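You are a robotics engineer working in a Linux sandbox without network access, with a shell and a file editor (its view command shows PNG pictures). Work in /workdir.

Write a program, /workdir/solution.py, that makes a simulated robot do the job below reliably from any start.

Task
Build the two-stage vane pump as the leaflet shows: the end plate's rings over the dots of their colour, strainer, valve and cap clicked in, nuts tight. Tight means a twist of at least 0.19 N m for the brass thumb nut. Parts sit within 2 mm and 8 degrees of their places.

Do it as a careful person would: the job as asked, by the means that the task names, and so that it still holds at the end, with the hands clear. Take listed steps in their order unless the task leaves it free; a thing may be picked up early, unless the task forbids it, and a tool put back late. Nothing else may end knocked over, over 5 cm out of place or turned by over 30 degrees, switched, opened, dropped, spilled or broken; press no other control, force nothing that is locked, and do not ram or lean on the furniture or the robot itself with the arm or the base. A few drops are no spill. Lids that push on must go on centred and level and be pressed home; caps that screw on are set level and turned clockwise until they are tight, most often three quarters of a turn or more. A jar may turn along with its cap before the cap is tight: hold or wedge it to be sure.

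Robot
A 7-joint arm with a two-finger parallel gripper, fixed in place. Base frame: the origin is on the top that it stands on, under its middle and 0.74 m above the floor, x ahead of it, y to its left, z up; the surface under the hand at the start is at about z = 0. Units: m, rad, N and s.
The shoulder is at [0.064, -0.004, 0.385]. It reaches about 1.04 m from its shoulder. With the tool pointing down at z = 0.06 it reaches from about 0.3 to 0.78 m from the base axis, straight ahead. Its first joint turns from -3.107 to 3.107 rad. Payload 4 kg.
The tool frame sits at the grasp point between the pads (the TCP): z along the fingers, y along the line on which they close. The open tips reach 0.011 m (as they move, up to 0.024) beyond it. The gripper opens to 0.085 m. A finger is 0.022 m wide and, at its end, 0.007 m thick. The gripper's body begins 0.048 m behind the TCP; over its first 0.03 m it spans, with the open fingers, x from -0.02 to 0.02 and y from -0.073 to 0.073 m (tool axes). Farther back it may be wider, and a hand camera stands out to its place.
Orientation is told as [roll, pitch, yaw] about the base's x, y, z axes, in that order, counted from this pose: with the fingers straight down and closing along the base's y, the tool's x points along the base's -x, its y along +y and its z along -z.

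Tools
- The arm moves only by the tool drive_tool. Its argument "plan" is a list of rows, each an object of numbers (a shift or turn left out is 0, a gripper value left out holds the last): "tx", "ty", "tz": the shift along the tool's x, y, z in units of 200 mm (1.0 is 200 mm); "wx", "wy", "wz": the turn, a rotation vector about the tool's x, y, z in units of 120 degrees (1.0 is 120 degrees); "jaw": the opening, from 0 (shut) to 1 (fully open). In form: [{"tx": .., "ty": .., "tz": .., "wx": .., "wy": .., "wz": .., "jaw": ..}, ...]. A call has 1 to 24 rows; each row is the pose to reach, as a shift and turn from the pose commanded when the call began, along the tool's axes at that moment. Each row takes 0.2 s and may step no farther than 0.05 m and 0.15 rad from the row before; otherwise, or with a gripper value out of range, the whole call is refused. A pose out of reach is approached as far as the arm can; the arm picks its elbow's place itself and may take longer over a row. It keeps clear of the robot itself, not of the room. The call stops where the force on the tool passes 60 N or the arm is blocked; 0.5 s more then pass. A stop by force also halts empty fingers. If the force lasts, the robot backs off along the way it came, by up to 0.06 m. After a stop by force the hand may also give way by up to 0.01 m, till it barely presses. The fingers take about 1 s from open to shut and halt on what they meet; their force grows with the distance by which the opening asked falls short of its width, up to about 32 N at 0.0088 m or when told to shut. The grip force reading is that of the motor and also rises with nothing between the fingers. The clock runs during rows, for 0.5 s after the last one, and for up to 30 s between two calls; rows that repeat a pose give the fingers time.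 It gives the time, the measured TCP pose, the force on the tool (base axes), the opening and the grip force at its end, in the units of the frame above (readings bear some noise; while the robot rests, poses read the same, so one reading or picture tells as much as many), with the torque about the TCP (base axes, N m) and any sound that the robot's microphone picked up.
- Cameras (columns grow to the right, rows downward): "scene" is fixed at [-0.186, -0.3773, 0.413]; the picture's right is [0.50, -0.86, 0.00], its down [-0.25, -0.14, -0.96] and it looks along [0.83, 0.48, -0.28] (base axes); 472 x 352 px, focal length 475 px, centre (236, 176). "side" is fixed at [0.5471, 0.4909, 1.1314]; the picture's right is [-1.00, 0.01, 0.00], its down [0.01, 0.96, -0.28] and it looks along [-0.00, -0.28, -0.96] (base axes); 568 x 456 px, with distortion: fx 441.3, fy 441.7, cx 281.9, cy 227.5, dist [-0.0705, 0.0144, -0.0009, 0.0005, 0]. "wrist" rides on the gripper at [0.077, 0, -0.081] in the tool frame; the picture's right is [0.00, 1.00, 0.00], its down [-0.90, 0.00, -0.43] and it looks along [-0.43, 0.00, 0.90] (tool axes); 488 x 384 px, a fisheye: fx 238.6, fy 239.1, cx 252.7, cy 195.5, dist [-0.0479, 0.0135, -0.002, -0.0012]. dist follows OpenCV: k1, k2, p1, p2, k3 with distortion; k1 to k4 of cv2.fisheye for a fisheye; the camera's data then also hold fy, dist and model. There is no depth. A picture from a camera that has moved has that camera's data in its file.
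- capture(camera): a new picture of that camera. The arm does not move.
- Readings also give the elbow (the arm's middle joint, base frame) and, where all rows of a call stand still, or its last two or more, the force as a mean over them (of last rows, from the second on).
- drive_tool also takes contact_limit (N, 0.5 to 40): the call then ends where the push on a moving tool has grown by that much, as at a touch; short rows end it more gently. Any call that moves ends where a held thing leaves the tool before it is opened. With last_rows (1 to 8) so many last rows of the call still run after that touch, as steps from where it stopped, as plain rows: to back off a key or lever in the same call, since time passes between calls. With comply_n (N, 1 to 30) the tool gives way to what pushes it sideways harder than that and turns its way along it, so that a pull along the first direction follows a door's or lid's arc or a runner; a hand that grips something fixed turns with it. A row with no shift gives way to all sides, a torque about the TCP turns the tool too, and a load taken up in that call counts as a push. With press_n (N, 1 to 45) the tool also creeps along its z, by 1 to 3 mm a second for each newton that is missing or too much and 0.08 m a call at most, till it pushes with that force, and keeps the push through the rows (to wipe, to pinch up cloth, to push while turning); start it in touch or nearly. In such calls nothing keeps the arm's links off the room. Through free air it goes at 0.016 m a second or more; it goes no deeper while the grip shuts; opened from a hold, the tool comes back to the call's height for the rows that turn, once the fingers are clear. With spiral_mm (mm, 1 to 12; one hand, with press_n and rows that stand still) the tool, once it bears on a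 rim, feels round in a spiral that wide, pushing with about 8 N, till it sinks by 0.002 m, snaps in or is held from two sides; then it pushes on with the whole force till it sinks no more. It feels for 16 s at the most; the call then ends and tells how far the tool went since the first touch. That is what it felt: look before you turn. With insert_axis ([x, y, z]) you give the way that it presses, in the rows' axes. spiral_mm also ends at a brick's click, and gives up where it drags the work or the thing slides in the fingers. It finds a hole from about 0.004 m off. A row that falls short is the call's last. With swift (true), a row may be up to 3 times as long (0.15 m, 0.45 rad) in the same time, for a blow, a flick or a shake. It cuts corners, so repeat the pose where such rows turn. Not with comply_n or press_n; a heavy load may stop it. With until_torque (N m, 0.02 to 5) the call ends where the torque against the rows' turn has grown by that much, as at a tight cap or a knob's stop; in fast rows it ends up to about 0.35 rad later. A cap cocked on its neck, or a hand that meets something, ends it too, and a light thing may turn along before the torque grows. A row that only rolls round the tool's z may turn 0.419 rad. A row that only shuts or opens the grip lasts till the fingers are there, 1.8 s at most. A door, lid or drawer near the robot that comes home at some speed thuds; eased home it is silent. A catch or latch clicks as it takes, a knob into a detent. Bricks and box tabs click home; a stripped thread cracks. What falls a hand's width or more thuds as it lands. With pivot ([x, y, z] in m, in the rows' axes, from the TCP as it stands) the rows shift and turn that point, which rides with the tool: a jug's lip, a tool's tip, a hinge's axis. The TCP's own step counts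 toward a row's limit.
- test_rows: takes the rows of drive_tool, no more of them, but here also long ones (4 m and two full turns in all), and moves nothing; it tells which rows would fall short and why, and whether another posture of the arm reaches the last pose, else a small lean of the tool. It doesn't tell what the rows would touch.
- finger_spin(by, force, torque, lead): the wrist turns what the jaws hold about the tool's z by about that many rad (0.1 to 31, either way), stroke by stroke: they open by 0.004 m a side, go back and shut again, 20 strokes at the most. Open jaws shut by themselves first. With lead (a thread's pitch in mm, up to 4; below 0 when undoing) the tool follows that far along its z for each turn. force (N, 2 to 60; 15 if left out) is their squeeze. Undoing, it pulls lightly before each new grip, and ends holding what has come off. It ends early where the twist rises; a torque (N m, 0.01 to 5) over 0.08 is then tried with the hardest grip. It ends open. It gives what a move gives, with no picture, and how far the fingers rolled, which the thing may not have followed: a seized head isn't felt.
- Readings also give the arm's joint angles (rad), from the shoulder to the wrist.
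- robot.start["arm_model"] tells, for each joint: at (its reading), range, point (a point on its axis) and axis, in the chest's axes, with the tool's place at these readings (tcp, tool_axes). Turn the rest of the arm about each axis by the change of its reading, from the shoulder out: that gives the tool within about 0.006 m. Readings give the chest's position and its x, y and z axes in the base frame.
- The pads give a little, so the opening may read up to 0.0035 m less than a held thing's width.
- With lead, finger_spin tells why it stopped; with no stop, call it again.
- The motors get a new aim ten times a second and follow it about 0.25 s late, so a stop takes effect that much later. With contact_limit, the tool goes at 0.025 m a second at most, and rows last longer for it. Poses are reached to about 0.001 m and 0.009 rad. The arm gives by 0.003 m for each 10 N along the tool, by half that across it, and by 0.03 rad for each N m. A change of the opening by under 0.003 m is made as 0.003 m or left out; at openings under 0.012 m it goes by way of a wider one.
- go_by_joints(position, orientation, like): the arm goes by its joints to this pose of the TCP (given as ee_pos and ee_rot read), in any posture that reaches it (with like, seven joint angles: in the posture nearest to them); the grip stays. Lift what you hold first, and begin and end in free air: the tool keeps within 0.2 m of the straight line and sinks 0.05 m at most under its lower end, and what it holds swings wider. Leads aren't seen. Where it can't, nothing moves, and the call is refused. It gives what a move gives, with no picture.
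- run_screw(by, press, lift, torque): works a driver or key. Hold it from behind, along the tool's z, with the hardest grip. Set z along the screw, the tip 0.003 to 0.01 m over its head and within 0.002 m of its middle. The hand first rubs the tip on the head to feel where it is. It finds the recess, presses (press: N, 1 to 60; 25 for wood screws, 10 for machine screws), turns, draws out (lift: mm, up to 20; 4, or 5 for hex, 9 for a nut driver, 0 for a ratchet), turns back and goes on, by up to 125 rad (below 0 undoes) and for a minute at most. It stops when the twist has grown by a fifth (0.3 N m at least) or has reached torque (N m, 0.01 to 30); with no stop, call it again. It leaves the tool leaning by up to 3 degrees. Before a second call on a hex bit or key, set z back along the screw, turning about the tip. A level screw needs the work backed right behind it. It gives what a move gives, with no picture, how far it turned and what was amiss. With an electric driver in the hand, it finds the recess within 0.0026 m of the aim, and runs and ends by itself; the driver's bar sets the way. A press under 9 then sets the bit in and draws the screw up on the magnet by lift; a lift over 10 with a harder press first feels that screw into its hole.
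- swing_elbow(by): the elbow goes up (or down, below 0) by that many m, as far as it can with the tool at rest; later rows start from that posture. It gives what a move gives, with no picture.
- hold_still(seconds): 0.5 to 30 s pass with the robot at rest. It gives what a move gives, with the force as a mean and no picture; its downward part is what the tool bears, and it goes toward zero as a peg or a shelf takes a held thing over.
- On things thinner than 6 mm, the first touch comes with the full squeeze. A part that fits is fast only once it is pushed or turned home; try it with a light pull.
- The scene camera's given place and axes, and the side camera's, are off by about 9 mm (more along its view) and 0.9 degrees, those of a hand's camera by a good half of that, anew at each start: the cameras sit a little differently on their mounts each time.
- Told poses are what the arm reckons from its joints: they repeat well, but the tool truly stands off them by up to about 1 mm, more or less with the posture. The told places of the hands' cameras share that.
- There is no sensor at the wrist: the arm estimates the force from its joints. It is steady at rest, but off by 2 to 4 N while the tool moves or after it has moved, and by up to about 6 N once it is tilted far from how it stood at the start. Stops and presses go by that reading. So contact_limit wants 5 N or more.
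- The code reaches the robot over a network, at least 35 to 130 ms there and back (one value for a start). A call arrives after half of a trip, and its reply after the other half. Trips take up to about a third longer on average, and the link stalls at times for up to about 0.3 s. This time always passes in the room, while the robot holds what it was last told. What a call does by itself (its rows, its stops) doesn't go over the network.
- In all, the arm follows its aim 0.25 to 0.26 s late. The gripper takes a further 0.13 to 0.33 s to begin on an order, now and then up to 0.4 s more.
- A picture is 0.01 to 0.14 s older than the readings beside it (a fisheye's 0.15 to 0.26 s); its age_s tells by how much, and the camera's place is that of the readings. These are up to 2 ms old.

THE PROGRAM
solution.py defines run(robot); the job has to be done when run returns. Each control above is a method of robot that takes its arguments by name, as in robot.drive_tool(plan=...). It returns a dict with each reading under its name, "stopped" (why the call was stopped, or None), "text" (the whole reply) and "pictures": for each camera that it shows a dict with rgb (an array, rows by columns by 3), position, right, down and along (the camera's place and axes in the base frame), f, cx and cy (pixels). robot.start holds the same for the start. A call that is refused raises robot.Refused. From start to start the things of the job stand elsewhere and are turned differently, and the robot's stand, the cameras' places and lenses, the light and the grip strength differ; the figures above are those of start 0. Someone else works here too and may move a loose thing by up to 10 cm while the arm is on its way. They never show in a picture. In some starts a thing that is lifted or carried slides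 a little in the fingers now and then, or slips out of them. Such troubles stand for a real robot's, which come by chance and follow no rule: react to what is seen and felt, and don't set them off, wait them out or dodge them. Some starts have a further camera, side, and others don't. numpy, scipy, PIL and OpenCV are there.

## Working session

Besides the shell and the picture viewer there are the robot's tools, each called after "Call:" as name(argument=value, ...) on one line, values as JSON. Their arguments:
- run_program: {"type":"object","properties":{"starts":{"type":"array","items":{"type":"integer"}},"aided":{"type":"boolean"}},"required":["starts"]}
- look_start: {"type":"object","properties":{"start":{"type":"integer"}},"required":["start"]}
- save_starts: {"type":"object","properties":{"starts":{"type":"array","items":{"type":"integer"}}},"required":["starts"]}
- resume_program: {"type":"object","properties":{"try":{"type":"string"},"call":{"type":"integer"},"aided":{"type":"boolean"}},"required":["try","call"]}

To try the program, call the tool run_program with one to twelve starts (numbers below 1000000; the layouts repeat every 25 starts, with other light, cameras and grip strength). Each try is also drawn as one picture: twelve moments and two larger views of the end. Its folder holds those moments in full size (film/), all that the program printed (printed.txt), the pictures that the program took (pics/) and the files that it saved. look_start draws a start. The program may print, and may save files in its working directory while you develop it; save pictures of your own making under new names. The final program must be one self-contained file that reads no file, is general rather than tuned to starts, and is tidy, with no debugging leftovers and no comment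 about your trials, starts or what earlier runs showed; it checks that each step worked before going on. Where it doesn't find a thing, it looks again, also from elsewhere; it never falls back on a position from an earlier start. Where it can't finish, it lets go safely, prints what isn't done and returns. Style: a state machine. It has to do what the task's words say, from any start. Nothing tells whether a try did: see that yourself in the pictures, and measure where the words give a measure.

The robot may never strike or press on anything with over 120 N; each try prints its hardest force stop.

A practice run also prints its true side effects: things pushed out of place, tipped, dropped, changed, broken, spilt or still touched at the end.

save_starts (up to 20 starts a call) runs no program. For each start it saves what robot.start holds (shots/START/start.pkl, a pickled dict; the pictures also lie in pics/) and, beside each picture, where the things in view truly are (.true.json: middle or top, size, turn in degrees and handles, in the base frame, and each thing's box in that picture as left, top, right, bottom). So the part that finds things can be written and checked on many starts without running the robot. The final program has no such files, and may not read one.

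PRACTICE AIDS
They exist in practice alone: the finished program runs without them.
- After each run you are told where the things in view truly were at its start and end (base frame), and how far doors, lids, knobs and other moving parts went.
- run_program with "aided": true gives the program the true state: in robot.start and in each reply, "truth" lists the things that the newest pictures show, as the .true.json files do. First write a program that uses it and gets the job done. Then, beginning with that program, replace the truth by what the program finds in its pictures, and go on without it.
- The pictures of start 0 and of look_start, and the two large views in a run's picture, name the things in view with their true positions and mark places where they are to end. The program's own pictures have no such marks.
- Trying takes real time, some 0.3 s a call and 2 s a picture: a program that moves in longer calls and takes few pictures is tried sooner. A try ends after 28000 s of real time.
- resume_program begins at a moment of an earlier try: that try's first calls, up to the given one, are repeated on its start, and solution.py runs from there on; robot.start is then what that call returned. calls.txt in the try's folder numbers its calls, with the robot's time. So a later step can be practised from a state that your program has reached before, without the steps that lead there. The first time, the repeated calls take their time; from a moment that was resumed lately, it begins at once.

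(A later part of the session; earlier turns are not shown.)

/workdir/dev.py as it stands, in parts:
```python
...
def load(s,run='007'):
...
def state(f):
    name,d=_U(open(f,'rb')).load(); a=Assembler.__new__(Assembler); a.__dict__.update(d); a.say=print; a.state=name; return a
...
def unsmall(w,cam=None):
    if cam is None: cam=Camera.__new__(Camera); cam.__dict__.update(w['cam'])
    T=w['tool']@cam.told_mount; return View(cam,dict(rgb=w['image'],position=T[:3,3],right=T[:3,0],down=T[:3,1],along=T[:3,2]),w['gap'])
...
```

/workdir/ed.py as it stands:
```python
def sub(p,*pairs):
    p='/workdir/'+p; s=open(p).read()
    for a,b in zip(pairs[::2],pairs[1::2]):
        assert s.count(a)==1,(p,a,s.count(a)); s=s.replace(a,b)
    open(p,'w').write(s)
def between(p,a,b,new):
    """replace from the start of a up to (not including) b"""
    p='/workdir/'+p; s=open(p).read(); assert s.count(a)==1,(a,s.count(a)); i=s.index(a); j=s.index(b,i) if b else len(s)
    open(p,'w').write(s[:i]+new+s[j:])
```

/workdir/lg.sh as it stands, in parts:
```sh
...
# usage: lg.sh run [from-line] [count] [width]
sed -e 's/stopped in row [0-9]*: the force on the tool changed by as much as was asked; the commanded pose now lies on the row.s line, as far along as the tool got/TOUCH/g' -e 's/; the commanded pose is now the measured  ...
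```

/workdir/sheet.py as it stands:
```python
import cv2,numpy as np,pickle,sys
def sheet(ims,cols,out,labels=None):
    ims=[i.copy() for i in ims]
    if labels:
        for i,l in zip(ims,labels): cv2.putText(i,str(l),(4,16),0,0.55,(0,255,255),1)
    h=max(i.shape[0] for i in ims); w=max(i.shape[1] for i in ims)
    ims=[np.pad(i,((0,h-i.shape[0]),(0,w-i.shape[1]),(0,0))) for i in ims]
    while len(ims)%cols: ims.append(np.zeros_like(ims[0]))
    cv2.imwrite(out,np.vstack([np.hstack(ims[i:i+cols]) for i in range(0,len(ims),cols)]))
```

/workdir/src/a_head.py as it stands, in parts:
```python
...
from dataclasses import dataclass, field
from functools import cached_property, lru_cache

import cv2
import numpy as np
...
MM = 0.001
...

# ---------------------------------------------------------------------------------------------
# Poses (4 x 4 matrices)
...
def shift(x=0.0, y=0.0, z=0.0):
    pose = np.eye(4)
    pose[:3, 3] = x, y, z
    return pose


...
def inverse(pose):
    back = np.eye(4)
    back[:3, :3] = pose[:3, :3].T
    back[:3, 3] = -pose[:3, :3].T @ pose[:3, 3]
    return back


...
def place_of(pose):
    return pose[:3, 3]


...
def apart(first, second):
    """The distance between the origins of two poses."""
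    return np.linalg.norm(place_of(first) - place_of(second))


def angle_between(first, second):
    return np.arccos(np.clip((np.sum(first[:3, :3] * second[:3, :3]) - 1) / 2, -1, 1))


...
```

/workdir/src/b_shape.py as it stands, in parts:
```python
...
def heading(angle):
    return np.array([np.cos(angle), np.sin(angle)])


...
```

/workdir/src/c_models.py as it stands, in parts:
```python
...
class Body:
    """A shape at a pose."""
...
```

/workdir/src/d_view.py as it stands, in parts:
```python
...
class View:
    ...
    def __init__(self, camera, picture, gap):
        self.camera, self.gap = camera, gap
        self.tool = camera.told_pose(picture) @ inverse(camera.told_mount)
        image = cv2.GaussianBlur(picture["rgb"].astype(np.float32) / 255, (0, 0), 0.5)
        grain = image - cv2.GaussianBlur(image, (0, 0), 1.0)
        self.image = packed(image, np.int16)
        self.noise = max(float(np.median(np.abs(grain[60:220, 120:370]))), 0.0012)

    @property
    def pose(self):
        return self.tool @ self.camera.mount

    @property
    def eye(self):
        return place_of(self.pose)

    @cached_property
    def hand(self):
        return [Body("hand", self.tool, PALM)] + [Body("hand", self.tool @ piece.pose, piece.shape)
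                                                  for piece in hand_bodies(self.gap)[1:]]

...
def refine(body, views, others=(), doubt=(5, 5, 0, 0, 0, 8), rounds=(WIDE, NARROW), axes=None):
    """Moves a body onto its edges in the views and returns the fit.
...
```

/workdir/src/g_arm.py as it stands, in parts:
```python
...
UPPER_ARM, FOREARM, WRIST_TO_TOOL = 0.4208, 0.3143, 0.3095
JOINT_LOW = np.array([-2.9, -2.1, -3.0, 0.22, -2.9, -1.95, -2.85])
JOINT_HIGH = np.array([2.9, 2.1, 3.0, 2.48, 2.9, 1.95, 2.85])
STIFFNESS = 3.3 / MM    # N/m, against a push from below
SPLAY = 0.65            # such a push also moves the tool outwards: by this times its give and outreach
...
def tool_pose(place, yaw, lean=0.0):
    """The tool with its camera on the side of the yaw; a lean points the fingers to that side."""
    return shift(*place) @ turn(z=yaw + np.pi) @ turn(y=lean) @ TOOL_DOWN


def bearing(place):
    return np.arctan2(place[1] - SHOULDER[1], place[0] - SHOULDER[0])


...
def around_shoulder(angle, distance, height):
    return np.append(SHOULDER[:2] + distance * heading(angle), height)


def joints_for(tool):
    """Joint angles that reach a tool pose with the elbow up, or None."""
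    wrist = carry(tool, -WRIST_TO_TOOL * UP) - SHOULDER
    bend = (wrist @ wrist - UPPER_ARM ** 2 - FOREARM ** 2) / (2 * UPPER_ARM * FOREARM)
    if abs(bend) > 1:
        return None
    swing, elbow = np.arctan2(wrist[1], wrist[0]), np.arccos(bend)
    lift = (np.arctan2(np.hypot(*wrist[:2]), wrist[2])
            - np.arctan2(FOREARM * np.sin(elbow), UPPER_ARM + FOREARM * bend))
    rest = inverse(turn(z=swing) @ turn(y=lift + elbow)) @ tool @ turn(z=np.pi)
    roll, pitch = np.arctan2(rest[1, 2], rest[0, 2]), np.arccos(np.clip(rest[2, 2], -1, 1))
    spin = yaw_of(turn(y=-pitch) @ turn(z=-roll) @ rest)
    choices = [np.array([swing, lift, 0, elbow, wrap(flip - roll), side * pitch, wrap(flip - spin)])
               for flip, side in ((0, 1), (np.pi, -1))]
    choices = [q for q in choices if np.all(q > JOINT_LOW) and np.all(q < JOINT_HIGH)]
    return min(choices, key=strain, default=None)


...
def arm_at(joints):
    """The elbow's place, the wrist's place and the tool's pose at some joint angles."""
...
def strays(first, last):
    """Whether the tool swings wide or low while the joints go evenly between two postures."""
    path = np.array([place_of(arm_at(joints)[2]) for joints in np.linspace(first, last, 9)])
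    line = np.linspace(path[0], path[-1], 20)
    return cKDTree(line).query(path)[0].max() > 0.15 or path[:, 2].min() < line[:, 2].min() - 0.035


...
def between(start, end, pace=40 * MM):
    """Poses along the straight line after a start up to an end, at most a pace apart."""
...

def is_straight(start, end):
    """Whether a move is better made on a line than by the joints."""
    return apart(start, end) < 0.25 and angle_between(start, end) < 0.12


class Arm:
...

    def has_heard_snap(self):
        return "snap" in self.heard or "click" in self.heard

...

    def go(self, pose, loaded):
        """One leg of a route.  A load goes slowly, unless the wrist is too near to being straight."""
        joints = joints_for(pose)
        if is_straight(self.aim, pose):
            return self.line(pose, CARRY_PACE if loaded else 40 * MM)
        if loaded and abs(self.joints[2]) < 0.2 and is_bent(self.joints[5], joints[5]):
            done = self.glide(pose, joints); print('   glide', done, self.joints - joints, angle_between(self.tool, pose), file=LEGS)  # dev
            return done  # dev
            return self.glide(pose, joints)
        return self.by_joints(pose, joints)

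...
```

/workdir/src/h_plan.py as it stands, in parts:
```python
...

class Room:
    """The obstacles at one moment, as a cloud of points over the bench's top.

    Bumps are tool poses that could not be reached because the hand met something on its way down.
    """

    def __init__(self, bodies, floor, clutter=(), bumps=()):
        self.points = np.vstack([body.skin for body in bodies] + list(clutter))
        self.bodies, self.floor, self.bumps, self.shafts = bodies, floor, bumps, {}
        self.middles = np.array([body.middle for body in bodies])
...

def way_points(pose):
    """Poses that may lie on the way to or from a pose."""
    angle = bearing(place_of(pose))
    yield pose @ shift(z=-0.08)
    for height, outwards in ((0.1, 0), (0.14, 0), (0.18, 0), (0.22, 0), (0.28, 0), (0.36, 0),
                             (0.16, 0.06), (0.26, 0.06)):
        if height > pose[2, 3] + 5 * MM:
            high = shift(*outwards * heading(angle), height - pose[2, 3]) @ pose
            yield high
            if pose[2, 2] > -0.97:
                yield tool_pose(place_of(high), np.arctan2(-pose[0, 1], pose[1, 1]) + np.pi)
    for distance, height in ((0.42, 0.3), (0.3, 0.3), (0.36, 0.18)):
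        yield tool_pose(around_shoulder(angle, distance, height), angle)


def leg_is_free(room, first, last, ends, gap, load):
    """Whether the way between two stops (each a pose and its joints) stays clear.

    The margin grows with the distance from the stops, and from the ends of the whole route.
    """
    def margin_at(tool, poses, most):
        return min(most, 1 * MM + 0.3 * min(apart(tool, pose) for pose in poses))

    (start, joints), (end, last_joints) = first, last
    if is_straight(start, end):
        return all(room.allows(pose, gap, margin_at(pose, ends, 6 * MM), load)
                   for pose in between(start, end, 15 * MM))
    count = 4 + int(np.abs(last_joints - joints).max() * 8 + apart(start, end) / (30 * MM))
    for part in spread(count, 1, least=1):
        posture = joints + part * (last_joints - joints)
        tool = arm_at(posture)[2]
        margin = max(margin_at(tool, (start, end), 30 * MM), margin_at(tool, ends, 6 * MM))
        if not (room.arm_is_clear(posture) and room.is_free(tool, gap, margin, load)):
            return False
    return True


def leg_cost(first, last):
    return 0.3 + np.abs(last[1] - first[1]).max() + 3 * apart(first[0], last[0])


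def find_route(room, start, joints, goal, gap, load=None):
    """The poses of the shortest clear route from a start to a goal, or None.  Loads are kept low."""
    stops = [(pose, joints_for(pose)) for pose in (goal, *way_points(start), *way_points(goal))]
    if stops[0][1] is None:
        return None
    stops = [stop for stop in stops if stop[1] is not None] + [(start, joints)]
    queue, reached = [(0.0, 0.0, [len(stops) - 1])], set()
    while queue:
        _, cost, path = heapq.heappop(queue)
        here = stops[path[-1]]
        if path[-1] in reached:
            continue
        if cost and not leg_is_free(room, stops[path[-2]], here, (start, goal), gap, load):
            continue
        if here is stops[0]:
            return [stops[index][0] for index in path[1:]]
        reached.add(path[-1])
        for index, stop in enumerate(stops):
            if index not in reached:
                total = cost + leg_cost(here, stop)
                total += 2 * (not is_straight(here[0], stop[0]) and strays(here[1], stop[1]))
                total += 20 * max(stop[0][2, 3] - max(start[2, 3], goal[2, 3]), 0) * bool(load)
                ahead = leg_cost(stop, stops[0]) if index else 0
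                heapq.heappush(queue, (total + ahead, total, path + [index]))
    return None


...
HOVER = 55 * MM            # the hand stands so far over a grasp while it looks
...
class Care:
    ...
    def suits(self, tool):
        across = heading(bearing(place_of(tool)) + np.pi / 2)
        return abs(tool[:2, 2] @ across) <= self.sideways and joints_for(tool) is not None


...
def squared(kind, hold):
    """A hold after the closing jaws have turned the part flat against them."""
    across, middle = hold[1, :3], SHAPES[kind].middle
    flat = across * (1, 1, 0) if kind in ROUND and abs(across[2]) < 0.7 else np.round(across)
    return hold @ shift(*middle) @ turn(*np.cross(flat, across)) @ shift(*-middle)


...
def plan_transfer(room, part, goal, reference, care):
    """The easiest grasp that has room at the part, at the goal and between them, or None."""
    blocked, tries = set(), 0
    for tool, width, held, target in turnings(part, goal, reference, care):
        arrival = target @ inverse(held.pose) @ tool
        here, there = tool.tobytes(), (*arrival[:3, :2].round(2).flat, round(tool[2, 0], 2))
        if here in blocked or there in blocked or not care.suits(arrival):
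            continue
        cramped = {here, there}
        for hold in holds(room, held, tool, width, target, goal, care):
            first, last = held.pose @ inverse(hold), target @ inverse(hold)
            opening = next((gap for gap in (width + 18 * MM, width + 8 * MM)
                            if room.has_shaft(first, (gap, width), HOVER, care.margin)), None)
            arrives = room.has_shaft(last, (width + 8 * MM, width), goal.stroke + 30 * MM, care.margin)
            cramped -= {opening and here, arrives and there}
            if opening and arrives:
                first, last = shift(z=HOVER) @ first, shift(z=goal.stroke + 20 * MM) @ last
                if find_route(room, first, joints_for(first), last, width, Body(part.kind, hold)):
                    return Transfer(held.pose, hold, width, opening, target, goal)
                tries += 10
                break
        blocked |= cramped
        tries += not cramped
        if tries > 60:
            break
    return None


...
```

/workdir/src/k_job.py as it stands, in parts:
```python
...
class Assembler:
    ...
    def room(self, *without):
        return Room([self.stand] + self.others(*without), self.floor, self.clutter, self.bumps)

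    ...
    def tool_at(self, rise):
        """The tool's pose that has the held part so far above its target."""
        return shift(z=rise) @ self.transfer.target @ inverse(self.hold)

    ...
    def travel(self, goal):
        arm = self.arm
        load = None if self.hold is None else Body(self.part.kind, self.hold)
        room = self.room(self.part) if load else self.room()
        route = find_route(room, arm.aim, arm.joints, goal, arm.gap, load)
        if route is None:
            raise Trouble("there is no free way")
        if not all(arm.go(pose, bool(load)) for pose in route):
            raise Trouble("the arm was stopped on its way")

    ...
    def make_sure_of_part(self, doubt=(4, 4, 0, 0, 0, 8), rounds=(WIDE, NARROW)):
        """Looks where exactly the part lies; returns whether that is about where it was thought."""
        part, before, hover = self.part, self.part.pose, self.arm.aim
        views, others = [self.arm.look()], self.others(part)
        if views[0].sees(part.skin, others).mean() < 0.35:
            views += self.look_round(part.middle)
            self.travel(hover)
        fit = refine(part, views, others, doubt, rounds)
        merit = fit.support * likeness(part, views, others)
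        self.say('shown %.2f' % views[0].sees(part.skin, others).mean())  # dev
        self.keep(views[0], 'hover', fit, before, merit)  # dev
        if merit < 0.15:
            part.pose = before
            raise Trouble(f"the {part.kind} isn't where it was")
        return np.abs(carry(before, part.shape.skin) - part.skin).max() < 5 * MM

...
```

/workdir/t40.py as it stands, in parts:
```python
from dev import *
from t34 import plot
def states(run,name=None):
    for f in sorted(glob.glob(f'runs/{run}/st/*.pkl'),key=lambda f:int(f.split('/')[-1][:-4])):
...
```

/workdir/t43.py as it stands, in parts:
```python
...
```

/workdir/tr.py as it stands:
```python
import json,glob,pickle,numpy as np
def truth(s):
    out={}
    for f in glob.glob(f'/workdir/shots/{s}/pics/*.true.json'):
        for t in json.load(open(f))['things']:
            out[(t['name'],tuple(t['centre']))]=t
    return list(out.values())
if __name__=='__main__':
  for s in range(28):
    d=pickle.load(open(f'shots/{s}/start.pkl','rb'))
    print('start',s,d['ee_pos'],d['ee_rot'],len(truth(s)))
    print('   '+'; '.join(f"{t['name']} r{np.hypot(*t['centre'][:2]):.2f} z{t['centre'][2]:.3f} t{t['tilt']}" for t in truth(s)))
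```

```bash
cd /workdir; cp -r src old/src_033; export OMP_NUM_THREADS=1 OPENBLAS_NUM_THREADS=1; cat > e1.py <<'E'
from ed import *
sub('src/g_arm.py',
'''JOINT_LOW = np.array([-2.9, -2.1, -3.0, 0.22, -2.9, -1.95, -2.85])
JOINT_HIGH = np.array([2.9, 2.1, 3.0, 2.48, 2.9, 1.95, 2.85])
''','''JOINT_LOW = np.array([-2.9, -2.1, -3.0, 0.22, -2.96, -1.98, -2.96])
JOINT_HIGH = np.array([2.9, 2.1, 3.0, 2.48, 2.96, 1.98, 2.96])
WRIST_SPARE = np.array([0.1, 0.04, 0.12])   # plans keep so far inside the last three joints' limits
''',
'''def joints_for(tool):
    """Joint angles that reach a tool pose with the elbow up, or None."""''',
'''def joints_for(tool, like=None):
    """Joint angles that reach a tool pose with the elbow up (the easiest or the most alike), or None."""''',
'''    return min(choices, key=strain, default=None)
''','''    return min(choices, key=strain if like is None else lambda q: np.abs(q - like).sum(), default=None)
''',
'''def is_straight(start, end):
    """Whether a move is better made on a line than by the joints."""
    return apart(start, end) < 0.25 and angle_between(start, end) < 0.12
''','''class Stop(NamedTuple):
    """A pose of the tool, and the posture that the arm has there."""
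    pose: np.ndarray
    joints: np.ndarray


def is_straight(first, last):
    """Whether the move between two stops is better made on a line than by the joints."""
    return (apart(first.pose, last.pose) < 0.25 and angle_between(first.pose, last.pose) < 0.12
            and np.abs(first.joints - last.joints).max() < 1.5)
''',
'''    def has_heard_snap(self):''','''    @property
    def stop(self):
        return Stop(self.aim, self.joints)

    def has_heard_snap(self):''',
'''    def go(self, pose, loaded):''','''    def go(self, stop, loaded):''',
'''        joints = joints_for(pose)
        if is_straight(self.aim, pose):''','''        pose, joints = stop
        if is_straight(self.stop, stop):''')
sub('src/a_head.py','from functools import cached_property, lru_cache\n','from functools import cached_property, lru_cache\nfrom typing import NamedTuple\n')
between('src/h_plan.py','def way_points(pose):','def leg_is_free','''def way_points(end, loaded):
    """Stops that may lie on the way to or from the end of a route."""
    pose, angle = end.pose, bearing(place_of(end.pose))
    alike, upright = [pose @ shift(z=-0.08)], []
    for height, outwards in ((0.1, 0), (0.14, 0), (0.18, 0), (0.22, 0), (0.28, 0), (0.36, 0),
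                             (0.16, 0.06), (0.26, 0.06)):
        if height > pose[2, 3] + 5 * MM:
            alike.append(shift(*outwards * heading(angle), height - pose[2, 3]) @ pose)
            if pose[2, 2] > -0.97:
                upright.append(tool_pose(place_of(alike[-1]), np.arctan2(-pose[0, 1], pose[1, 1]) + np.pi))
    upright += [tool_pose(around_shoulder(angle, distance, height), angle)
                for distance, height in ((0.42, 0.3), (0.3, 0.3), (0.36, 0.18))]
    stops = [Stop(pose, joints_for(pose, end.joints)) for pose in alike]
    stops += [Stop(pose, joints_for(pose)) for pose in upright]
    for lift, elbow in () if loaded else PERCHES:
        joints = np.array([end.joints[0], lift, 0, elbow, *end.joints[4:]])
        stops.append(Stop(arm_at(joints)[2], joints))
    return [stop for stop in stops if stop.joints is not None]


''')
sub('src/h_plan.py','''    """Whether the way between two stops (each a pose and its joints) stays clear.''','''    """Whether the way between two stops stays clear.''',
'    if is_straight(start, end):\n        return all(room','    if is_straight(first, last):\n        return all(room',
'np.abs(last[1] - first[1]).max() + 3 * apart(first[0], last[0])','np.abs(last.joints - first.joints).max() + 3 * apart(first.pose, last.pose)',
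'''class Room:
''','''PERCHES = ((0.6, 1.3), (0.2, 1.5))      # shoulder and elbow angles that hold the wrist high


class Room:
''',
'''        return abs(tool[:2, 2] @ across) <= self.sideways and joints_for(tool) is not None
''','''        joints = joints_for(tool) if abs(tool[:2, 2] @ across) <= self.sideways else None
        return joints is not None and np.all(np.abs(joints[4:]) < JOINT_HIGH[4:] - WRIST_SPARE)
''',
'find_route(room, first, joints_for(first), last, width,','find_route(room, Stop(first, joints_for(first)), last, width,')
between('src/h_plan.py','def find_route(','# ------------------------------------------------','''def find_route(room, start, goal, gap, load=None):
    """The stops of the shortest clear route from a stop to a pose, or None.  Loads are kept low."""
    end = Stop(goal, joints_for(goal))
    if end.joints is None:
        return None
    stops = [end, *way_points(start, bool(load)), *way_points(end, bool(load)), start]
    level = max(start.pose[2, 3], goal[2, 3])
    queue, reached = [(0.0, 0.0, [len(stops) - 1])], set()
    while queue:
        _, cost, path = heapq.heappop(queue)
        here = stops[path[-1]]
        if path[-1] in reached:
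            continue
        if cost and not leg_is_free(room, stops[path[-2]], here, (start.pose, goal), gap, load):
            continue
        if here is end:
            return [stops[index] for index in path[1:]]
        reached.add(path[-1])
        for index, stop in enumerate(stops):
            if index not in reached:
                total = cost + leg_cost(here, stop)
                total += 2 * (not is_straight(here, stop) and strays(here.joints, stop.joints))
                total += 20 * max(stop.pose[2, 3] - level, 0) * bool(load)
                ahead = leg_cost(stop, end) if index else 0
                heapq.heappush(queue, (total + ahead, total, path + [index]))
    return None


''')
sub('src/k_job.py','find_route(room, arm.aim, arm.joints, goal, arm.gap, load)','find_route(room, arm.stop, goal, arm.gap, load)',
'arm.go(pose, bool(load)) for pose in route','arm.go(stop, bool(load)) for stop in route',
'        if merit < 0.15:\n','        if merit < 0.15 and fit.support < 0.5:\n')
E
python3 e1.py; cat > t49.py <<'E'
from t40 import *
for n in (383,390):
    a=state(f'runs/033_start18/st/{n}.pkl'); arm=a.arm; room=a.room()
    goal=shift(z=HOVER) @ a.part.pose @ inverse(a.transfer.hold)
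    t=time.time(); r=find_route(room,arm.stop,goal,arm.gap); print(time.time()-t)
    for s in r or []: print(place_of(s.pose),s.joints)
a=state('runs/033_start21/st/65.pkl'); arm=a.arm
r=find_route(a.room(a.part),arm.stop,a.tool_at(20*MM),arm.gap,Body(a.part.kind,a.hold))
for s in r or []: print(place_of(s.pose),s.joints)
E
python3 t49.py; ls v/scene*.pkl | wc -l; cat pl.sh; cat t48.py
```

```text
2.460705518722534
[ 0.43 -0.18  0.37] [-0.7   0.6   0.    1.3   2.79 -1.72 -0.11]
[ 0.41 -0.21  0.26] [-0.53  0.41  0.    1.85  0.    0.88 -0.  ]
[ 0.36 -0.18  0.09] [-0.53  0.71  0.    2.19  0.    0.24 -0.  ]
1.7189252376556396
[ 0.4  -0.16  0.39] [-0.7   0.6   0.    1.3   2.8  -1.84 -0.13]
[ 0.36 -0.18  0.28] [-0.53  0.26  0.    2.01  0.    0.87 -0.  ]
[ 0.36 -0.18  0.09] [-0.53  0.71  0.    2.19  0.    0.24 -0.  ]
22
#!/bin/bash
grep -e 'down \|press\|on top\|pushed\|TROUBLE\|seat \|gripped\|plan \|hand \|touch\|Error\|spiral\|shown' runs/$1*/log.txt | sed -e 's/stopped in row [0-9]*: the force on the tool changed by as much as was asked.*got/TOUCH/' -e 's/; the commanded pose.*//' -e 's/  */ /g' -e 's/the tool went since the first touch//' -e 's/\[\([0-9]*\) [0-9]*s\]/\1/' | grep -v "${2:-zzz}" | cut -c1-170
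from t43 import *
for f in sorted(glob.glob('runs/0[23][014]_start*/sur1.pkl')):
    s=f.split('start')[1].split('/')[0]
    d,views,base,fixed=sur(f); known=fixed+[base]+[Body(*t) for t in d['things']]
    cl=find_clutter(views,base,known); print(s,len(d['things']),sorted((round(1e3*b.distance(cl).min()),b.kind) for b in known[3:])[:2],end='; ')
    pickle.dump(dict(base=d['base'],leaflet=d['leaflet'],things=d['things'],clutter=cl),open(f'v/scene{s}.pkl','wb'))
```

```bash
cd /workdir; export OMP_NUM_THREADS=1 OPENBLAS_NUM_THREADS=1; cat > t49.py <<'E'
from t40 import *
import dev
a=state('runs/033_start21/st/65.pkl'); arm=a.arm
g=a.tool_at(20*MM); print(joints_for(g),g, a.transfer.hold, a.hold)
print(joints_for(a.transfer.target@inverse(a.transfer.hold)))
dev.JOINT_LOW-=1; dev.JOINT_HIGH+=1; print(joints_for(g))
E
python3 t49.py
```

```text
None [[-0.75 -0.66  0.    0.45]
 [-0.66  0.75  0.    0.25]
 [-0.    0.   -1.    0.05]
 [ 0.    0.    0.    1.  ]] [[-0.93 -0.37 -0.   -0.01]
 [-0.37  0.93  0.    0.  ]
 [ 0.    0.   -1.    0.03]
 [ 0.    0.    0.    1.  ]] [[-1.   -0.01 -0.   -0.01]
 [-0.01  1.    0.    0.  ]
 [ 0.    0.   -1.    0.03]
 [ 0.    0.    0.    1.  ]]
[ 0.56  0.96  0.    1.81  0.    0.37 -2.61]
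[ 0.57  0.91  0.    1.82  0.    0.41 -2.99]
```

```bash
cd /workdir; export OMP_NUM_THREADS=1 OPENBLAS_NUM_THREADS=1; cat > e1.py <<'E'
from ed import *
sub('src/h_plan.py',
'        arrival = target @ inverse(held.pose) @ tool\n','        arrival = target @ inverse(squared(part.kind, inverse(tool) @ held.pose))\n',
'''            first, last = held.pose @ inverse(hold), target @ inverse(hold)
''','''            load = Body(part.kind, squared(part.kind, hold))
            first, last = held.pose @ inverse(hold), target @ inverse(load.pose)
''',
'last, width, Body(part.kind, hold))','last, width, load)')
E
python3 e1.py; timeout 500 python3 t48.py | cut -c1-1500; ls v/scene*.pkl | tr '\n' ' '
```

```text
19 20 [(47, 'spacer'), (82, 'nut')]; 2 20 [(60, 'nut'), (77, 'nut')]; 24 20 [(61, 'nut'), (76, 'cap')]; 6 20 [(102, 'tall rotor'), (145, 'middle plate')]; 0 20 [(102, 'spacer'), (111, 'strainer')]; 1 20 [(70, 'valve'), (76, 'nut')]; 16 20 [(91, 'nut'), (94, 'spacer')]; 20 20 [(57, 'nut'), (79, 'valve')]; 23 20 [(73, 'spacer'), (113, 'nut')]; 3 20 [(55, 'valve'), (103, 'nut')]; 4 20 [(74, 'nut'), (77, 'short stator')]; 8 20 [(32, 'nut'), (36, 'spacer')]; 10 20 [(127, 'nut'), (150, 'short rotor')]; 11 20 [(82, 'nut'), (86, 'spacer')]; 12 20 [(94, 'nut'), (101, 'spacer')]; 13 20 [(59, 'nut'), (79, 'valve')]; 14 20 [(78, 'short stator'), (81, 'spacer')]; 15 20 [(80, 'nut'), (117, 'short stator')]; 5 20 [(29, 'nut'), (39, 'strainer')]; 7 20 [(60, 'spacer'), (82, 'nut')]; 9 20 [(58, 'nut'), (92, 'strainer')]; 
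v/scene0.pkl v/scene1.pkl v/scene10.pkl v/scene11.pkl v/scene12.pkl v/scene13.pkl v/scene14.pkl v/scene15.pkl v/scene16.pkl v/scene18.pkl v/scene19.pkl v/scene2.pkl v/scene20.pkl v/scene23.pkl v/scene24.pkl v/scene3.pkl v/scene4.pkl v/scene5.pkl v/scene6.pkl v/scene7.pkl v/scene8.pkl v/scene9.pkl 
```

```bash
cd /workdir; export OMP_NUM_THREADS=1 OPENBLAS_NUM_THREADS=1; sed -i "s/0\[23\]\[014\]_start/033_start/" t48.py; python3 t48.py >/dev/null; (timeout 3000 python3 t15.py 0 1 2 3 4 5 6 7 8 9 10 11 12 > v/p1.txt 2>&1 &) ; timeout 3000 python3 t15.py 13 14 15 16 17 18 19 20 21 22 23 24 > v/p2.txt 2>&1; cut -c1-420 v/p1.txt v/p2.txt
```

```text
0 40s tall rotor -0/-0 (6s); tall stator S25/25; short rotor 10/10; short stator r0.90 drag 0.24 lean 38; short vane S17/17 (5s); valve S-45/45 (9s); strainer L-0/-0 (3s); strainer S-30/60; nut S-10/-10
1 50s tall rotor -0/0 (8s); tall stator 17/17; tall vane S10/10; ROOM; short stator r0.87 drag 0.12 lean 30 (13s); ROOM; short vane S-0/0 (5s); short stator r0.75 drag 0.12 lean 10; cap S-10/1; valve S-38/52; strainer L-0/-0 (6s); strainer S-38/52; nut S-10/-10; nut S-0/0 (3s)
2 46s tall rotor -0/-0 (15s); short stator 10/10; cap S-25/65 (5s); valve S60/-30; strainer S-25/65 (10s); nut S-10/-10
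3 33s tall rotor 25/25 (18s); short stator r0.87 drag 0.24 lean 30; valve S-38/52; strainer S-25/65; nut S-10/-10
4 56s tall rotor -0/0 (23s); short stator r0.83 drag 0.24 lean 25; short vane 25/25 (3s); cap S-0/-5; valve S-25/65 (4s); strainer S-25/65 (5s); spacer -0/-0 (7s)
5 33s tall rotor -0/0 (4s); cap S-0/-11; valve S-38/52; strainer L25/25 (8s); strainer S-45/45; spacer -17/-17; nut S-17/-17 (6s)
6 42s tall rotor -0/-0 (17s); short stator 17/17; cap S-0/-6 (4s); valve L-0/-0 (4s); valve S52/-38 (3s); strainer S-25/65
7 28s short rotor 10/10; short stator 25/25; valve L-10/-10; valve S60/-30; strainer L10/10 (7s); strainer S-45/45 (4s); nut S-10/-10
8 27s short vane S-0/-0 (10s); short rotor S38/38; short stator 25/25; short vane 10/10; valve S-38/52; strainer S-25/65; spacer -10/-10; nut S-0/-0 (5s)
9 35s tall rotor -0/-0 (5s); tall vane 10/10; short rotor 25/25 (5s); short stator r0.90 drag 0.24 lean 38; short vane 10/10; valve S-45/45; strainer L-0/-0 (4s); strainer S-45/45; spacer -0/-0 (3s); nut S-10/-10
10 21s tall vane 10/10 (3s); short rotor S38/38; short stator 25/25; short vane S30/30; valve L-0/-0; valve S60/-30; strainer S-45/45; spacer -10/-10; nut S-0/-0 (3s)
11 26s tall rotor -0/0 (3s); tall stator 10/10; tall vane 10/10; short rotor S25/25 (4s); short stator 25/25; cap -17/-17; valve S-38/52; strainer L-17/-17 (3s); strainer S60/-30
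12 42s tall rotor 25/25 (24s); tall vane 10/10; tall vane S17/17; short stator r0.83 drag 0.15 lean 25; valve L-10/-10 (4s); valve S60/-30; strainer S60/-30; nut S10/10
13 42s tall rotor -0/0 (6s); short stator 10/10; cap S-38/52; valve L30/30 (7s); valve S-38/52 (4s); strainer L-0/-0 (8s); strainer S-30/60 (4s); spacer -10/-10; nut S-10/-10
14 28s tall rotor -0/0 (9s); short rotor 25/25; cap S-25/65 (4s); valve S-25/65; strainer S-25/65
15 18s tall vane -10/-10; short rotor 30/30; short stator 17/17; valve S-25/65 (4s); strainer L-0/-0; strainer S52/-38; spacer -10/-10; spacer -17/-17
16 40s tall rotor -0/-0 (11s); tall vane 10/10; short rotor 10/10; short stator r0.86 drag 0.21 lean 25; cap S0/-16; valve S60/-30; strainer L17/17 (8s); strainer S-45/45; spacer -0/-0 (6s); spacer -10/-10
17 48s tall rotor -0/-0 (7s); short stator r0.78 drag 0.12 lean 10; short vane S52/52; valve L-0/-0 (7s); valve S-38/52 (4s); strainer L-0/-0 (10s); strainer S-38/52 (6s); spacer -17/-17
18 41s tall rotor S25/25 (10s); short rotor 17/17 (3s); short stator 10/10; valve L-0/-0 (11s); valve S-25/65 (4s); strainer S-38/52; spacer -10/-10; spacer -10/-10; nut S-0/-0
19 36s tall rotor -0/-0 (11s); middle plate 10/10; valve L-0/-0 (6s); valve S-30/60 (4s); strainer S-45/45
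20 34s tall rotor -0/0 (5s); tall stator r0.82 drag 0.15 lean 17; short rotor 17/17; cap S-25/65 (5s); valve L-0/-0 (5s); valve S-38/52; strainer S-25/65; spacer -10/-10
21 140s short vane S-0/-0 (104s); short rotor 17/17; short stator S38/38; valve S-38/52 (10s); strainer S-25/65 (5s); nut S-0/0 (4s); nut S-17/-17
22 44s tall rotor -0/0 (15s); short rotor 10/10; short stator 25/25; short vane S-10/-10 (8s); valve S-38/52; strainer S-25/65 (4s); nut S17/17 (3s)
23 32s tall rotor 10/10 (4s); tall stator r0.87 drag 0.18 lean 30; tall vane 10/10; short stator S-45/-45 (4s); short vane S60/60; valve L-0/-0; valve S60/-30; strainer L-0/-0; strainer S65/-25; spacer -10/-10; nut S-0/0
24 32s tall rotor -0/-0 (7s); short stator 10/10; valve L-0/-0 (6s); valve S-38/52 (4s); strainer S-25/65; spacer -0/-0 (5s); spacer -25/-25; nut S-17/-17
```

```bash
cd /workdir; cat > t50.py <<'E'
import glob,re,numpy as np,collections
R=[]
for f in glob.glob('runs/0[23]*/log.txt'):
    if int(f.split('/')[1][:3])<24: continue
    for l in open(f):
        m=re.search(r'\[(\d+) .*\] hand (.*) sup ([\d.]+) n (\d+) +\[(.*?)\] \[(.*?)\] true\[(.*)\] tilt (\d+)',l)
        if m: R.append((f.split('/')[1],int(m[1]),m[2],float(m[3]),int(m[4]),np.array(m[5].split(),float),np.array(m[6].split(),float),np.array(m[7].split(),float),int(m[8])))
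print(len(R))
for r in R:
    if np.abs(r[7]).max()>2.6 or np.abs(r[5]).max()>2.5 or 3<r[8]<87: print(*r)
S=collections.defaultdict(list)
for r in R: S[r[2]].append(r[3])
for k in S: print(k,len(S[k]),np.percentile(S[k],[0,5,25,50]).round(2))
E
python3 t50.py | cut -c1-200| head -70
```

```text
570
033_start23 189 tall vane 0.24 8 [-0.4  0.  -0.8] [ 0.   0.2 -0. ] [-2.7 -0.1 -1. ] 0
033_start23 348 short vane 0.4 7 [0.6 0.  0.9] [-0.   0.2  0. ] [-3.2  0.1  2.1] 0
033_start23 413 end plate 0.78 289 [-1.5 -0.4  4.7] [-0.  3. -0.] [-1.4 -0.3 -0.7] 3
033_start4 476 cap 0.5 160 [-1.2  0.3 -0.7] [ 0.  -3.2 -0. ] [-0.7 -0.7  0.3] 6
031_start9 147 tall vane 0.32 7 [ 0.3 -0.   0.6] [-0.  -0.3  0. ] [-0.1  0.2 -8.1] 1
031_start9 195 short rotor 0.72 212 [-1.   0.2  2. ] [ 0.  -0.8  1.7] [-0.6  1.2  3.5] 0
033_start17 149 tall vane 0.74 37 [ 1.  -0.3  1.4] [-0.   0.8 -0. ] [-0.7 -0.5 -7.6] 0
031_start10 116 tall vane 0.32 7 [-0.2  0.  -0.5] [ 0.   0.2 -0. ] [-0.1 -2.7  0.1] 0
031_start10 669 nut 0.61 73 [-0.7  0.5 -0.3] [ 0.   1.2 -0. ] [173.8 -39.9 100.7] 0
031_start10 686 nut 0.54 73 [-1.4  0.5 -1.8] [ 0.   1.6 -0. ] [ 65.4  64.1 -33.9] 0
024_start8 194 tall vane 0.51 31 [-0.1 -0.3 -0.1] [ 0.  0. -0.] [-0.4  0.7  2.9] 0
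031_start11 94 tall stator 0.66 221 [-0.6 -0.3  4.9] [ 0.  0. -0.] [-0.3  1.8 -0.2] 0
024_start20 560 cap 0.46 171 [-2.1  0.2  0.2] [ 0.   2.8 -0. ] [2.8 1.4 4.4] 12
024_start20 595 cap 0.49 159 [-2.1 -0.   0.3] [0. 3. 0.] [3.1 2.1 4.7] 12
024_start20 837 nut 0.59 83 [-0.2  0.6  1.2] [ 0.   1.2 -0. ] [ 66.2  65.1 -30.6] 0
033_start16 730 nut 0.67 73 [-0.8 -0.1  0.7] [-0.   1.6  0. ] [ 65.3  65.2 -30.8] 0
024_start3 496 nut 0.79 76 [-0.3  0.5  1.9] [ 0.   0.1 -0. ] [-177.6  314.8 -150.7] 0
024_start23 286 short vane 0.39 12 [0.9 0.  1.3] [-0.   0.2  0. ] [-3.   0.2  1.9] 2
031_start7 142 tall stator 0.59 229 [ 1.1 -0.   2.7] [0.  0.1 0.1] [ 0.1  0.  -0.7] 0
031_start7 277 tall vane 0.21 26 [-0.7 -0.  -1.3] [ 0.   0.6 -0. ] [ 2.2  0.4 -4.1] 1
031_start7 404 short stator 0.67 212 [-1.1 -0.2  6.2] [-0.  -0.3  0. ] [ 0.4 -0.4  0.5] 0
031_start7 669 strainer 0.55 86 [ 0.7 -0.1 -0.4] [-0.  -1.8 -0. ] [ 1.  -0.9  0.6] 5
031_start7 758 nut 0.83 75 [ 0.  -0.1  1.4] [-0.   0.2  0. ] [-259.  -263.7 -151. ] 0
024_start1 361 cap 0.45 146 [-2.1 -0.5  1.3] [ 0.   5.6 -0. ] [2.5 1.  2.7] 11
024_start1 464 strainer 0.46 93 [ 0.5 -0.1  0.7] [ 0.  -0.5 -0. ] [ 0.  -0.4 -0.4] 5
033_start24 251 short rotor 0.28 213 [-1.3  0.4 -1.2] [-0.  -0.1 -0.1] [  1.    1.8 -11.1] 0
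033_start24 273 short rotor 0.32 215 [-1.1  0.4 -0.9] [ 0.  -0.2 -1.5] [  1.3   1.6 -11.4] 2
033_start24 713 nut 0.64 75 [-0.7  0.2  0.4] [ 0.   0.8 -0. ] [-111.1 -226.7  -20.1] 0
033_start24 730 nut 0.82 72 [-0.7  0.2  1. ] [ 0.   0.3 -0. ] [ -88.  -386.3 -150.9] 0
031_start13 661 nut 0.59 75 [-0.9  0.2 -0.7] [-0.   1.2  0. ] [-82.9 103.1  99.9] 0
031_start13 680 nut 0.64 75 [-1.2  0.5 -0.9] [ 0.  2. -0.] [ 63.2  65.6 -33.5] 0
031_start14 211 short rotor 0.73 210 [-2.   0.2  2.2] [ 0.1 -0.9  0.7] [-0.8  0.6  3.5] 0
031_start14 620 nut 0.7 73 [-0.3  0.3  1. ] [-0.   0.7  0. ] [ 65.5  65.  -31.3] 0
024_start0 544 strainer 0.68 99 [-1.3  0.3 -1.6] [-0.  2.  0.] [ 1.2 -0.3  1.6] 5
valve 70 [0.32 0.42 0.54 0.66]
strainer 68 [0.39 0.45 0.51 0.57]
tall rotor 28 [0.55 0.56 0.59 0.63]
tall stator 28 [0.57 0.59 0.63 0.64]
tall vane 63 [0.16 0.24 0.49 0.63]
middle plate 27 [0.69 0.69 0.72 0.76]
short rotor 33 [0.28 0.41 0.6  0.66]
short stator 29 [0.62 0.62 0.64 0.66]
short vane 62 [0.31 0.37 0.48 0.6 ]
end plate 25 [0.7  0.72 0.74 0.76]
cap 37 [0.41 0.45 0.5  0.55]
spacer 42 [0.51 0.52 0.57 0.6 ]
nut 58 [0.54 0.55 0.59 0.64]
```

```bash
cd /workdir; export OMP_NUM_THREADS=1 OPENBLAS_NUM_THREADS=1; sed -n 108,140p runs/033_start24/log.txt | sed -e 's/stopped in row [0-9]*: the force on the tool changed by as much as was asked; the commanded pose now lies on the row.s line, as far along as the tool got/TOUCH/g' -e 's/  */ /g' | cut -c1-140; cat > t52.py <<'E'
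from dev import *
NAMES={'steel spacer':'spacer','inlet strainer':'strainer','exhaust valve':'valve','shaft cap':'cap','brass thumb nut':'nut'}
out=[]
for f in sorted(glob.glob('runs/03[13]*/k/*hand*.pkl')):
    d=pickle.load(open(f,'rb')); v=unsmall(d['view']); kind=d['part'][0]; e=d['expected']
    T=[t for t in d['truth'] if NAMES.get(t['name'],t['name'])==kind]
    if not T: continue
    m=Body(kind,e).middle; t=min(T,key=lambda t:np.linalg.norm(m-t['centre'])); off=(t['centre']-m)/MM
    if np.linalg.norm(off)>30: continue
    res=[]
    for s in (0,4,8,12):
        b=Body(kind,shift(z=-s*MM)@e); fit=refine(b,[v],doubt=(1,0.5,1.5,0.3,2,2 if 'rotor' in kind else 0.3),axes=v.tool)
        res.append((fit.support,fit.count,*((t['centre']-b.middle)/MM)))
    out.append((f,kind,off,np.array(res)))
pickle.dump(out,open('v/slides.pkl','wb'))
E
timeout 550 python3 t52.py; cat > t53.py <<'E'
import pickle,numpy as np
np.set_printoptions(precision=2,suppress=True,linewidth=200)
out=pickle.load(open('v/slides.pkl','rb')); print(len(out))
for f,kind,off,res in out:
    k=res[:,0].argmax()
    if off[2]<-2.5 or (k>0 and abs(res[k,4]-res[0,4])>1): print(f[5:16],kind,off.round(1),res[:,0],res[:,1].astype(int),res[:,4].round(1))
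E
python3 t53.py | head -60
```

```text
 [245 445s] gripped 36.0/35.6 37.7 [-0.15 0. 24.66] [-1.1 -0.5 2.2]
bring [247 448s real 692 cpu 130] short rotor
 [251 455s] hand short rotor sup 0.28 n 213 [-1.3 0.4 -1.2] [-0. -0.1 -0.1] true[ 1. 1.8 -11.1] tilt 0
insert [251 455s real 696 cpu 130] short rotor
 [256 460s] settled [ 0.8 0.3 26.7] [-3.8 -3.1 0. ]
 [257 462s] down [ 0.4 -0.1 13.1] [-3. -1.1 0.7] TOUCH
 [259 471s] spiral [ 0.4 0.8 13.1] [-0.9 0.7 -1.3] 
 [260 472s] down [ 0.4 0.8 12.3] [-1. 1.2 0.4] TOUCH
 [262 480s] spiral [ 1.1 0.2 12.6] [ 0.3 0.2 -0.4] 
 [263 481s] down [ 0.9 0.3 12.2] [-0.8 -0.3 0.9] TOUCH
 [265 499s] spiral [ 0.5 0.9 11.9] [-8.8 0.9 0.8] 
 [266 500s] down [ 0.9 0.8 11.9] [-2.4 0.7 1.4] TOUCH
 [268 508s] spiral [ 1. 0. 12.2] [ 0.1 -0.4 -1.7] 
 [268 508s] TROUBLE the short rotor doesn't go in 
recover [268 508s real 769 cpu 130] short rotor
put_away [269 509s real 770 cpu 130] short rotor
bring [270 511s real 771 cpu 130] short rotor
 [273 516s] hand short rotor sup 0.32 n 215 [-1.1 0.4 -0.9] [ 0. -0.2 -1.5] true[ 1.3 1.6 -11.4] tilt 2
set_down [273 516s real 774 cpu 130] short rotor
 [279 523s] set down 3.2399968665054075 [-1.5 0.5 -1.1]
choose [281 525s real 778 cpu 130] short rotor
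approach [281 525s real 778 cpu 131] short rotor
 [281 525s] plan short rotor hold [ 0.01 -0. 24.41] up [-0. 0. -1.] True 0.054
 [285 528s] shown 1.00
 [285 528s] hover short rotor sup 0.75 n 240 merit 0.68 [-2.7 0.3 -0. ] [ 0. 0. -1.5] true[-0.4 0.5 0.7] tilt 0
grasp [285 528s real 780 cpu 131] short rotor
 [288 534s] gripped 36.0/35.6 37.2 [-0.12 -0. 24.57] [-1.4 1.6 1.5]
bring [290 536s real 783 cpu 131] short rotor
 [293 541s] hand short rotor sup 0.70 n 212 [ 0.4 0.2 -0.1] [-0. 1.3 0.7] true[-0.1 0.5 1.3] tilt 0
insert [293 541s real 785 cpu 131] short rotor
 [294 542s] settled [ 0.1 0.3 26.4] [-1.1 -0.5 0.3]
 [295 544s] down [0. 0. 0.4] [-1.2 -0.1 3.5] 
release [295 544s real 787 cpu 131] short rotor
393
031_start10 tall vane [-0.3 -2.8  0.6] [0.32 0.39 0.36 0.55] [ 7 18 21 33] [ 0.1  4.5  8.9 13.1]
031_start10 short rotor [-0.2 -1.8  0.4] [0.69 0.7  0.62 0.51] [217 187 187 187] [ 0.2  4.   5.9 11.4]
031_start10 short vane [ 0.3 -1.8  1.2] [0.53 0.54 0.22 0.48] [13 15 22 48] [ 1.7  4.2  8.8 13.9]
031_start10 valve [ 0.6 -2.2  1.4] [0.64 0.65 0.22 0.34] [ 93  94  98 115] [ 1.5  3.   9.  14.6]
031_start10 strainer [-0.2 -2.4 -0.6] [0.58 0.59 0.55 0.52] [111 111 106 109] [ 0.5  3.9  7.6 11.4]
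031_start10 nut [ 0.5 -2.1  1.1] [0.7  0.81 0.39 0.38] [84 84 84 84] [ 1.5  2.8  9.  11.9]
031_start11 tall stator [-0.3  2.1 -5.2] [0.66 0.68 0.67 0.65] [221 221 221 220] [-0.2  0.1  0.4  0.6]
031_start11 tall vane [0.2 1.7 1.1] [0.85 0.87 0.4  0.33] [24 26 31 59] [ 0.7  2.4  7.6 13.2]
031_start11 tall vane [-0.3  2.  -0.2] [0.86 0.91 0.72 0.53] [37 37 51 72] [ 0.3  2.4  7.5 13.1]
031_start11 short rotor [0.3 2.1 0.1] [0.71 0.71 0.64 0.47] [214 215 214 215] [2.1 3.1 4.7 7.8]
031_start11 strainer [ 0.1  2.6 -0.8] [0.57 0.58 0.59 0.32] [ 94  95 109 107] [ 0.1  1.8  3.5 12.9]
031_start11 spacer [-0.6  1.7 -0.4] [0.53 0.56 0.25 0.3 ] [59 60 64 71] [-0.1  1.7  5.9 13.3]
031_start11 nut [-0.4  1.8 -0. ] [0.76 0.8  0.35 0.32] [79 80 88 94] [ 1.   2.4  8.4 11.3]
031_start11 nut [-1.3  1.9 -0.4] [0.6  0.69 0.37 0.31] [71 72 75 79] [-0.8  2.   7.8 11. ]
031_start12 nut [1.  1.6 0.7] [0.55 0.6  0.31 0.34] [72 74 81 83] [ 1.6  2.9  9.4 12.5]
031_start12 short vane [1.5 2.1 1.4] [0.49 0.6  0.47 0.66] [ 7 14 16 28] [ 1.6  5.9  9.1 13. ]
031_start12 short vane [1.1 1.4 1.1] [0.6  0.62 0.22 0.34] [16 16 22 49] [ 1.8  3.7  8.8 14.4]
031_start12 spacer [1.1 1.3 0.4] [0.69 0.75 0.22 0.37] [58 60 64 68] [ 1.1  2.8  7.9 14.2]
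031_start12 nut [2.  1.9 1.3] [0.75 0.8  0.32 0.34] [70 71 78 79] [ 2.3  3.4 11.  13.2]
031_start12 nut [1.3 0.8 0.6] [0.82 0.85 0.78 0.39] [75 76 77 93] [ 2.1  3.5  5.  12.3]
031_start12 nut [2.6 1.7 0.7] [0.63 0.77 0.33 0.35] [74 74 82 84] [ 2.2  3.8  9.7 12.8]
031_start13 tall vane [-0.3 -0.   2.9] [0.17 0.2  0.35 0.29] [ 7 24 34 44] [ 2.2  7.9 11.3 15.4]
031_start13 short vane [-0.4 -1.   1. ] [0.41 0.4  0.4  0.75] [ 7  7 12 30] [ 1.7  4.1  9.3 14. ]
031_start13 short vane [-0.4 -1.   1.1] [0.52 0.46 0.48 0.63] [11 15 24 34] [ 0.7  3.9  8.9 13.3]
031_start13 cap [-1.5 -1.5  1.1] [0.64 0.68 0.31 0.3 ] [165 156 171 175] [ 1.   2.1 10.3 12.4]
031_start13 valve [-1.5 -1.3 -0.9] [0.82 0.84 0.69 0.4 ] [73 73 73 74] [ 0.   2.6  6.4 11.1]
031_start13 strainer [-1.4 -0.7  0.3] [0.57 0.65 0.24 0.28] [105 107 131 134] [ 1.1  2.7  8.8 12.5]
031_start14 tall vane [ 0.5 -0.8  1.1] [0.35 0.13 0.29 0.43] [10 18 21 33] [ 0.9  4.6  8.4 13.8]
031_start14 short rotor [-0.   0.2  0.6] [0.73 0.77 0.74 0.68] [210 210 209 209] [3.5 4.5 5.3 6.1]
031_start14 short vane [ 0.3 -0.2  0.7] [0.44 0.42 0.01 0.62] [ 7  7  8 25] [ 0.6  4.1  8.5 12.7]
031_start15 tall vane [ 1.1 -0.7  0.5] [0.51 0.53 0.33 0.56] [ 9 18 21 38] [ 0.5  4.5  8.4 13. ]
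031_start15 short vane [ 1.4 -0.3  1.4] [0.57 0.58 0.54 0.64] [ 7 13 13 35] [ 1.5  5.8  8.1 14.7]
031_start15 strainer [ 1.1 -0.2  0.7] [0.45 0.54 0.3  0.33] [122 121 111 134] [ 0.6  2.3  8.3 14.2]
031_start15 strainer [1.8 0.  0.3] [0.46 0.52 0.4  0.33] [ 99 102  97 115] [ 0.4  3.6  5.3 15.1]
031_start15 nut [ 0.6 -0.4 -1.8] [0.62 0.77 0.3  0.33] [75 85 81 86] [-0.2  1.4  6.5 10.1]
031_start15 nut [ 1.4  0.2 -0. ] [0.64 0.74 0.32 0.4 ] [85 85 83 86] [ 1.5  3.   9.  11.5]
031_start5/ tall vane [ 0.  -1.8  1. ] [0.37 0.45 0.46 0.47] [ 7 22 36 43] [ 0.5  4.7  9.3 13. ]
031_start5/ short vane [-0.4 -1.   0.7] [0.75 0.45 0.04 0.76] [ 7  7 10 44] [ 0.1  4.1  8.5 14.2]
031_start5/ short vane [-0.5 -1.2  0.1] [0.48 0.3  0.2  0.6 ] [ 9 16 29 47] [-0.7  2.6  7.6 13. ]
031_start5/ valve [-0.6 -1.6 -0.6] [0.82 0.82 0.65 0.57] [85 76 78 82] [-0.3  2.9  7.1 11.6]
031_start5/ strainer [ 0.2 -1.1 -0.1] [0.58 0.64 0.61 0.22] [ 93  94  98 119] [ 0.7  2.7  5.  11.6]
031_start5/ strainer [ 0.3 -1.4 -0.3] [0.39 0.41 0.28 0.32] [102 101 106 112] [ 0.8  1.9  9.3 12.5]
031_start5/ nut [ 0.6 -1.   0.6] [0.71 0.81 0.24 0.37] [82 82 83 87] [ 1.1  2.5  8.7 11.8]
031_start5/ nut [ 0.6 -0.2  0.3] [0.67 0.8  0.39 0.39] [80 81 80 82] [ 1.2  2.6  9.1 11.4]
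031_start7/ tall stator [ 0.8  0.8 -3.4] [0.59 0.58 0.56 0.54] [229 229 229 229] [-0.7 -0.2  0.2  0.5]
031_start7/ tall vane [ 1.5 -0.1 -2.9] [0.21 0.4  0.4  0.22] [26 30 32 39] [-4.1  1.   3.7  8.5]
031_start7/ tall vane [1.8 0.5 0.3] [0.59 0.63 0.21 0.19] [ 9  9 27 32] [ 1.   2.8  8.6 12. ]
031_start7/ tall vane [ 0.8  0.5 -0.6] [0.82 0.85 0.68 0.67] [36 37 53 55] [ 0.   2.4  7.7 10.5]
031_start7/ short stator [ 1.4  0.8 -5.6] [0.67 0.68 0.68 0.66] [212 211 211 210] [0.5 0.8 1.1 1.3]
031_start7/ short vane [ 1.9  1.5 -0. ] [0.48 0.42 0.15 0.64] [ 7  7  7 26] [ 0.3  4.   7.6 11.9]
031_start7/ short vane [1.3 0.1 0.4] [0.55 0.56 0.39 0.73] [13 17 20 46] [ 0.9  4.3  8.3 13.8]
031_start7/ valve [ 1.7  0.3 -2.9] [0.6  0.61 0.23 0.17] [81 80 84 91] [-0.9 -0.7  3.8  9.7]
031_start7/ strainer [2.  0.6 0.8] [0.49 0.49 0.5  0.28] [102 102 103 118] [ 1.7  4.   6.9 11.3]
031_start7/ spacer [0.9 0.5 0.3] [0.61 0.67 0.25 0.26] [56 56 61 59] [ 0.9  3.2  7.  11.8]
031_start7/ nut [ 2.1 -0.2  0.1] [0.62 0.66 0.43 0.39] [74 74 82 84] [ 1.4  2.4  9.6 11.3]
031_start7/ nut [1.3 1.1 0.2] [0.8  0.86 0.36 0.34] [73 75 82 85] [ 2.3  3.5  9.4 12.1]
031_start9/ tall vane [0.5 1.4 1. ] [0.39 0.49 0.44 0.47] [ 8 18 18 31] [ 1.4  5.2  8.1 13.5]
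031_start9/ tall vane [-0.4 -0.  -8.6] [0.32 0.17 0.49 0.64] [7 7 7 7] [-8.1 -3.2 -0.3  2.9]
031_start9/ short vane [0.9 0.8 0.6] [0.6  0.67 0.71 0.7 ] [ 7 13 13 30] [ 0.6  5.4  7.8 12.9]Exception ignored on flushing sys.stdout:
BrokenPipeError: [Errno 32] Broken pipe
```

```bash
cd /workdir; cat mk.py; python3 mk.py; awk 'length>110' solution.py | wc -l; awk 'length>100' solution.py | wc -l; wc -l solution.py; python3 mk.py x_tab.py x_dev.py; ls resume.json; df -h . | tail -1; du -sh runs
```

```text
import glob,sys,symtable,builtins,re
# usage: mk.py [extra files]  -> solution.py ; with no extras the "# dev" lines are left out
src=''.join(open(f).read() for f in sorted(glob.glob('/workdir/src/[a-w]_*.py')))
if len(sys.argv)==1: src=''.join(l for l in src.splitlines(True) if not l.rstrip().endswith('# dev'))
for f in sys.argv[1:]: src+='\n'+open(f).read()
open('/workdir/solution.py','w').write(src.rstrip()+'\n')
top=symtable.symtable(src,'s','exec'); known={s.get_name() for s in top.get_symbols() if s.is_assigned() or s.is_imported() or s.is_namespace()}|set(dir(builtins))
def walk(t):
    for s in t.get_symbols():
        if s.is_global() and s.is_referenced() and s.get_name() not in known: print('UNDEFINED',s.get_name(),'in',t.get_name())
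    for c in t.get_children(): walk(c)
walk(top)
defs=set(re.findall(r'def (\w+)',src))|set(re.findall(r'\.(\w+)(?=[\w., \[\]]*=[^=])',src))|set(re.findall(r'^    (\w+):',src,re.M))
for n in set(re.findall(r'(?:self|arm|bench)\.(\w+)',src))-defs-{'__dict__'}: print('ATTR?',n)
ATTR? astype
3
44
2329 solution.py
ATTR? astype
/dev/vda        252G  6.0G   76G   8% /
4.5G	runsls: cannot access 'resume.json': No such file or directory
```

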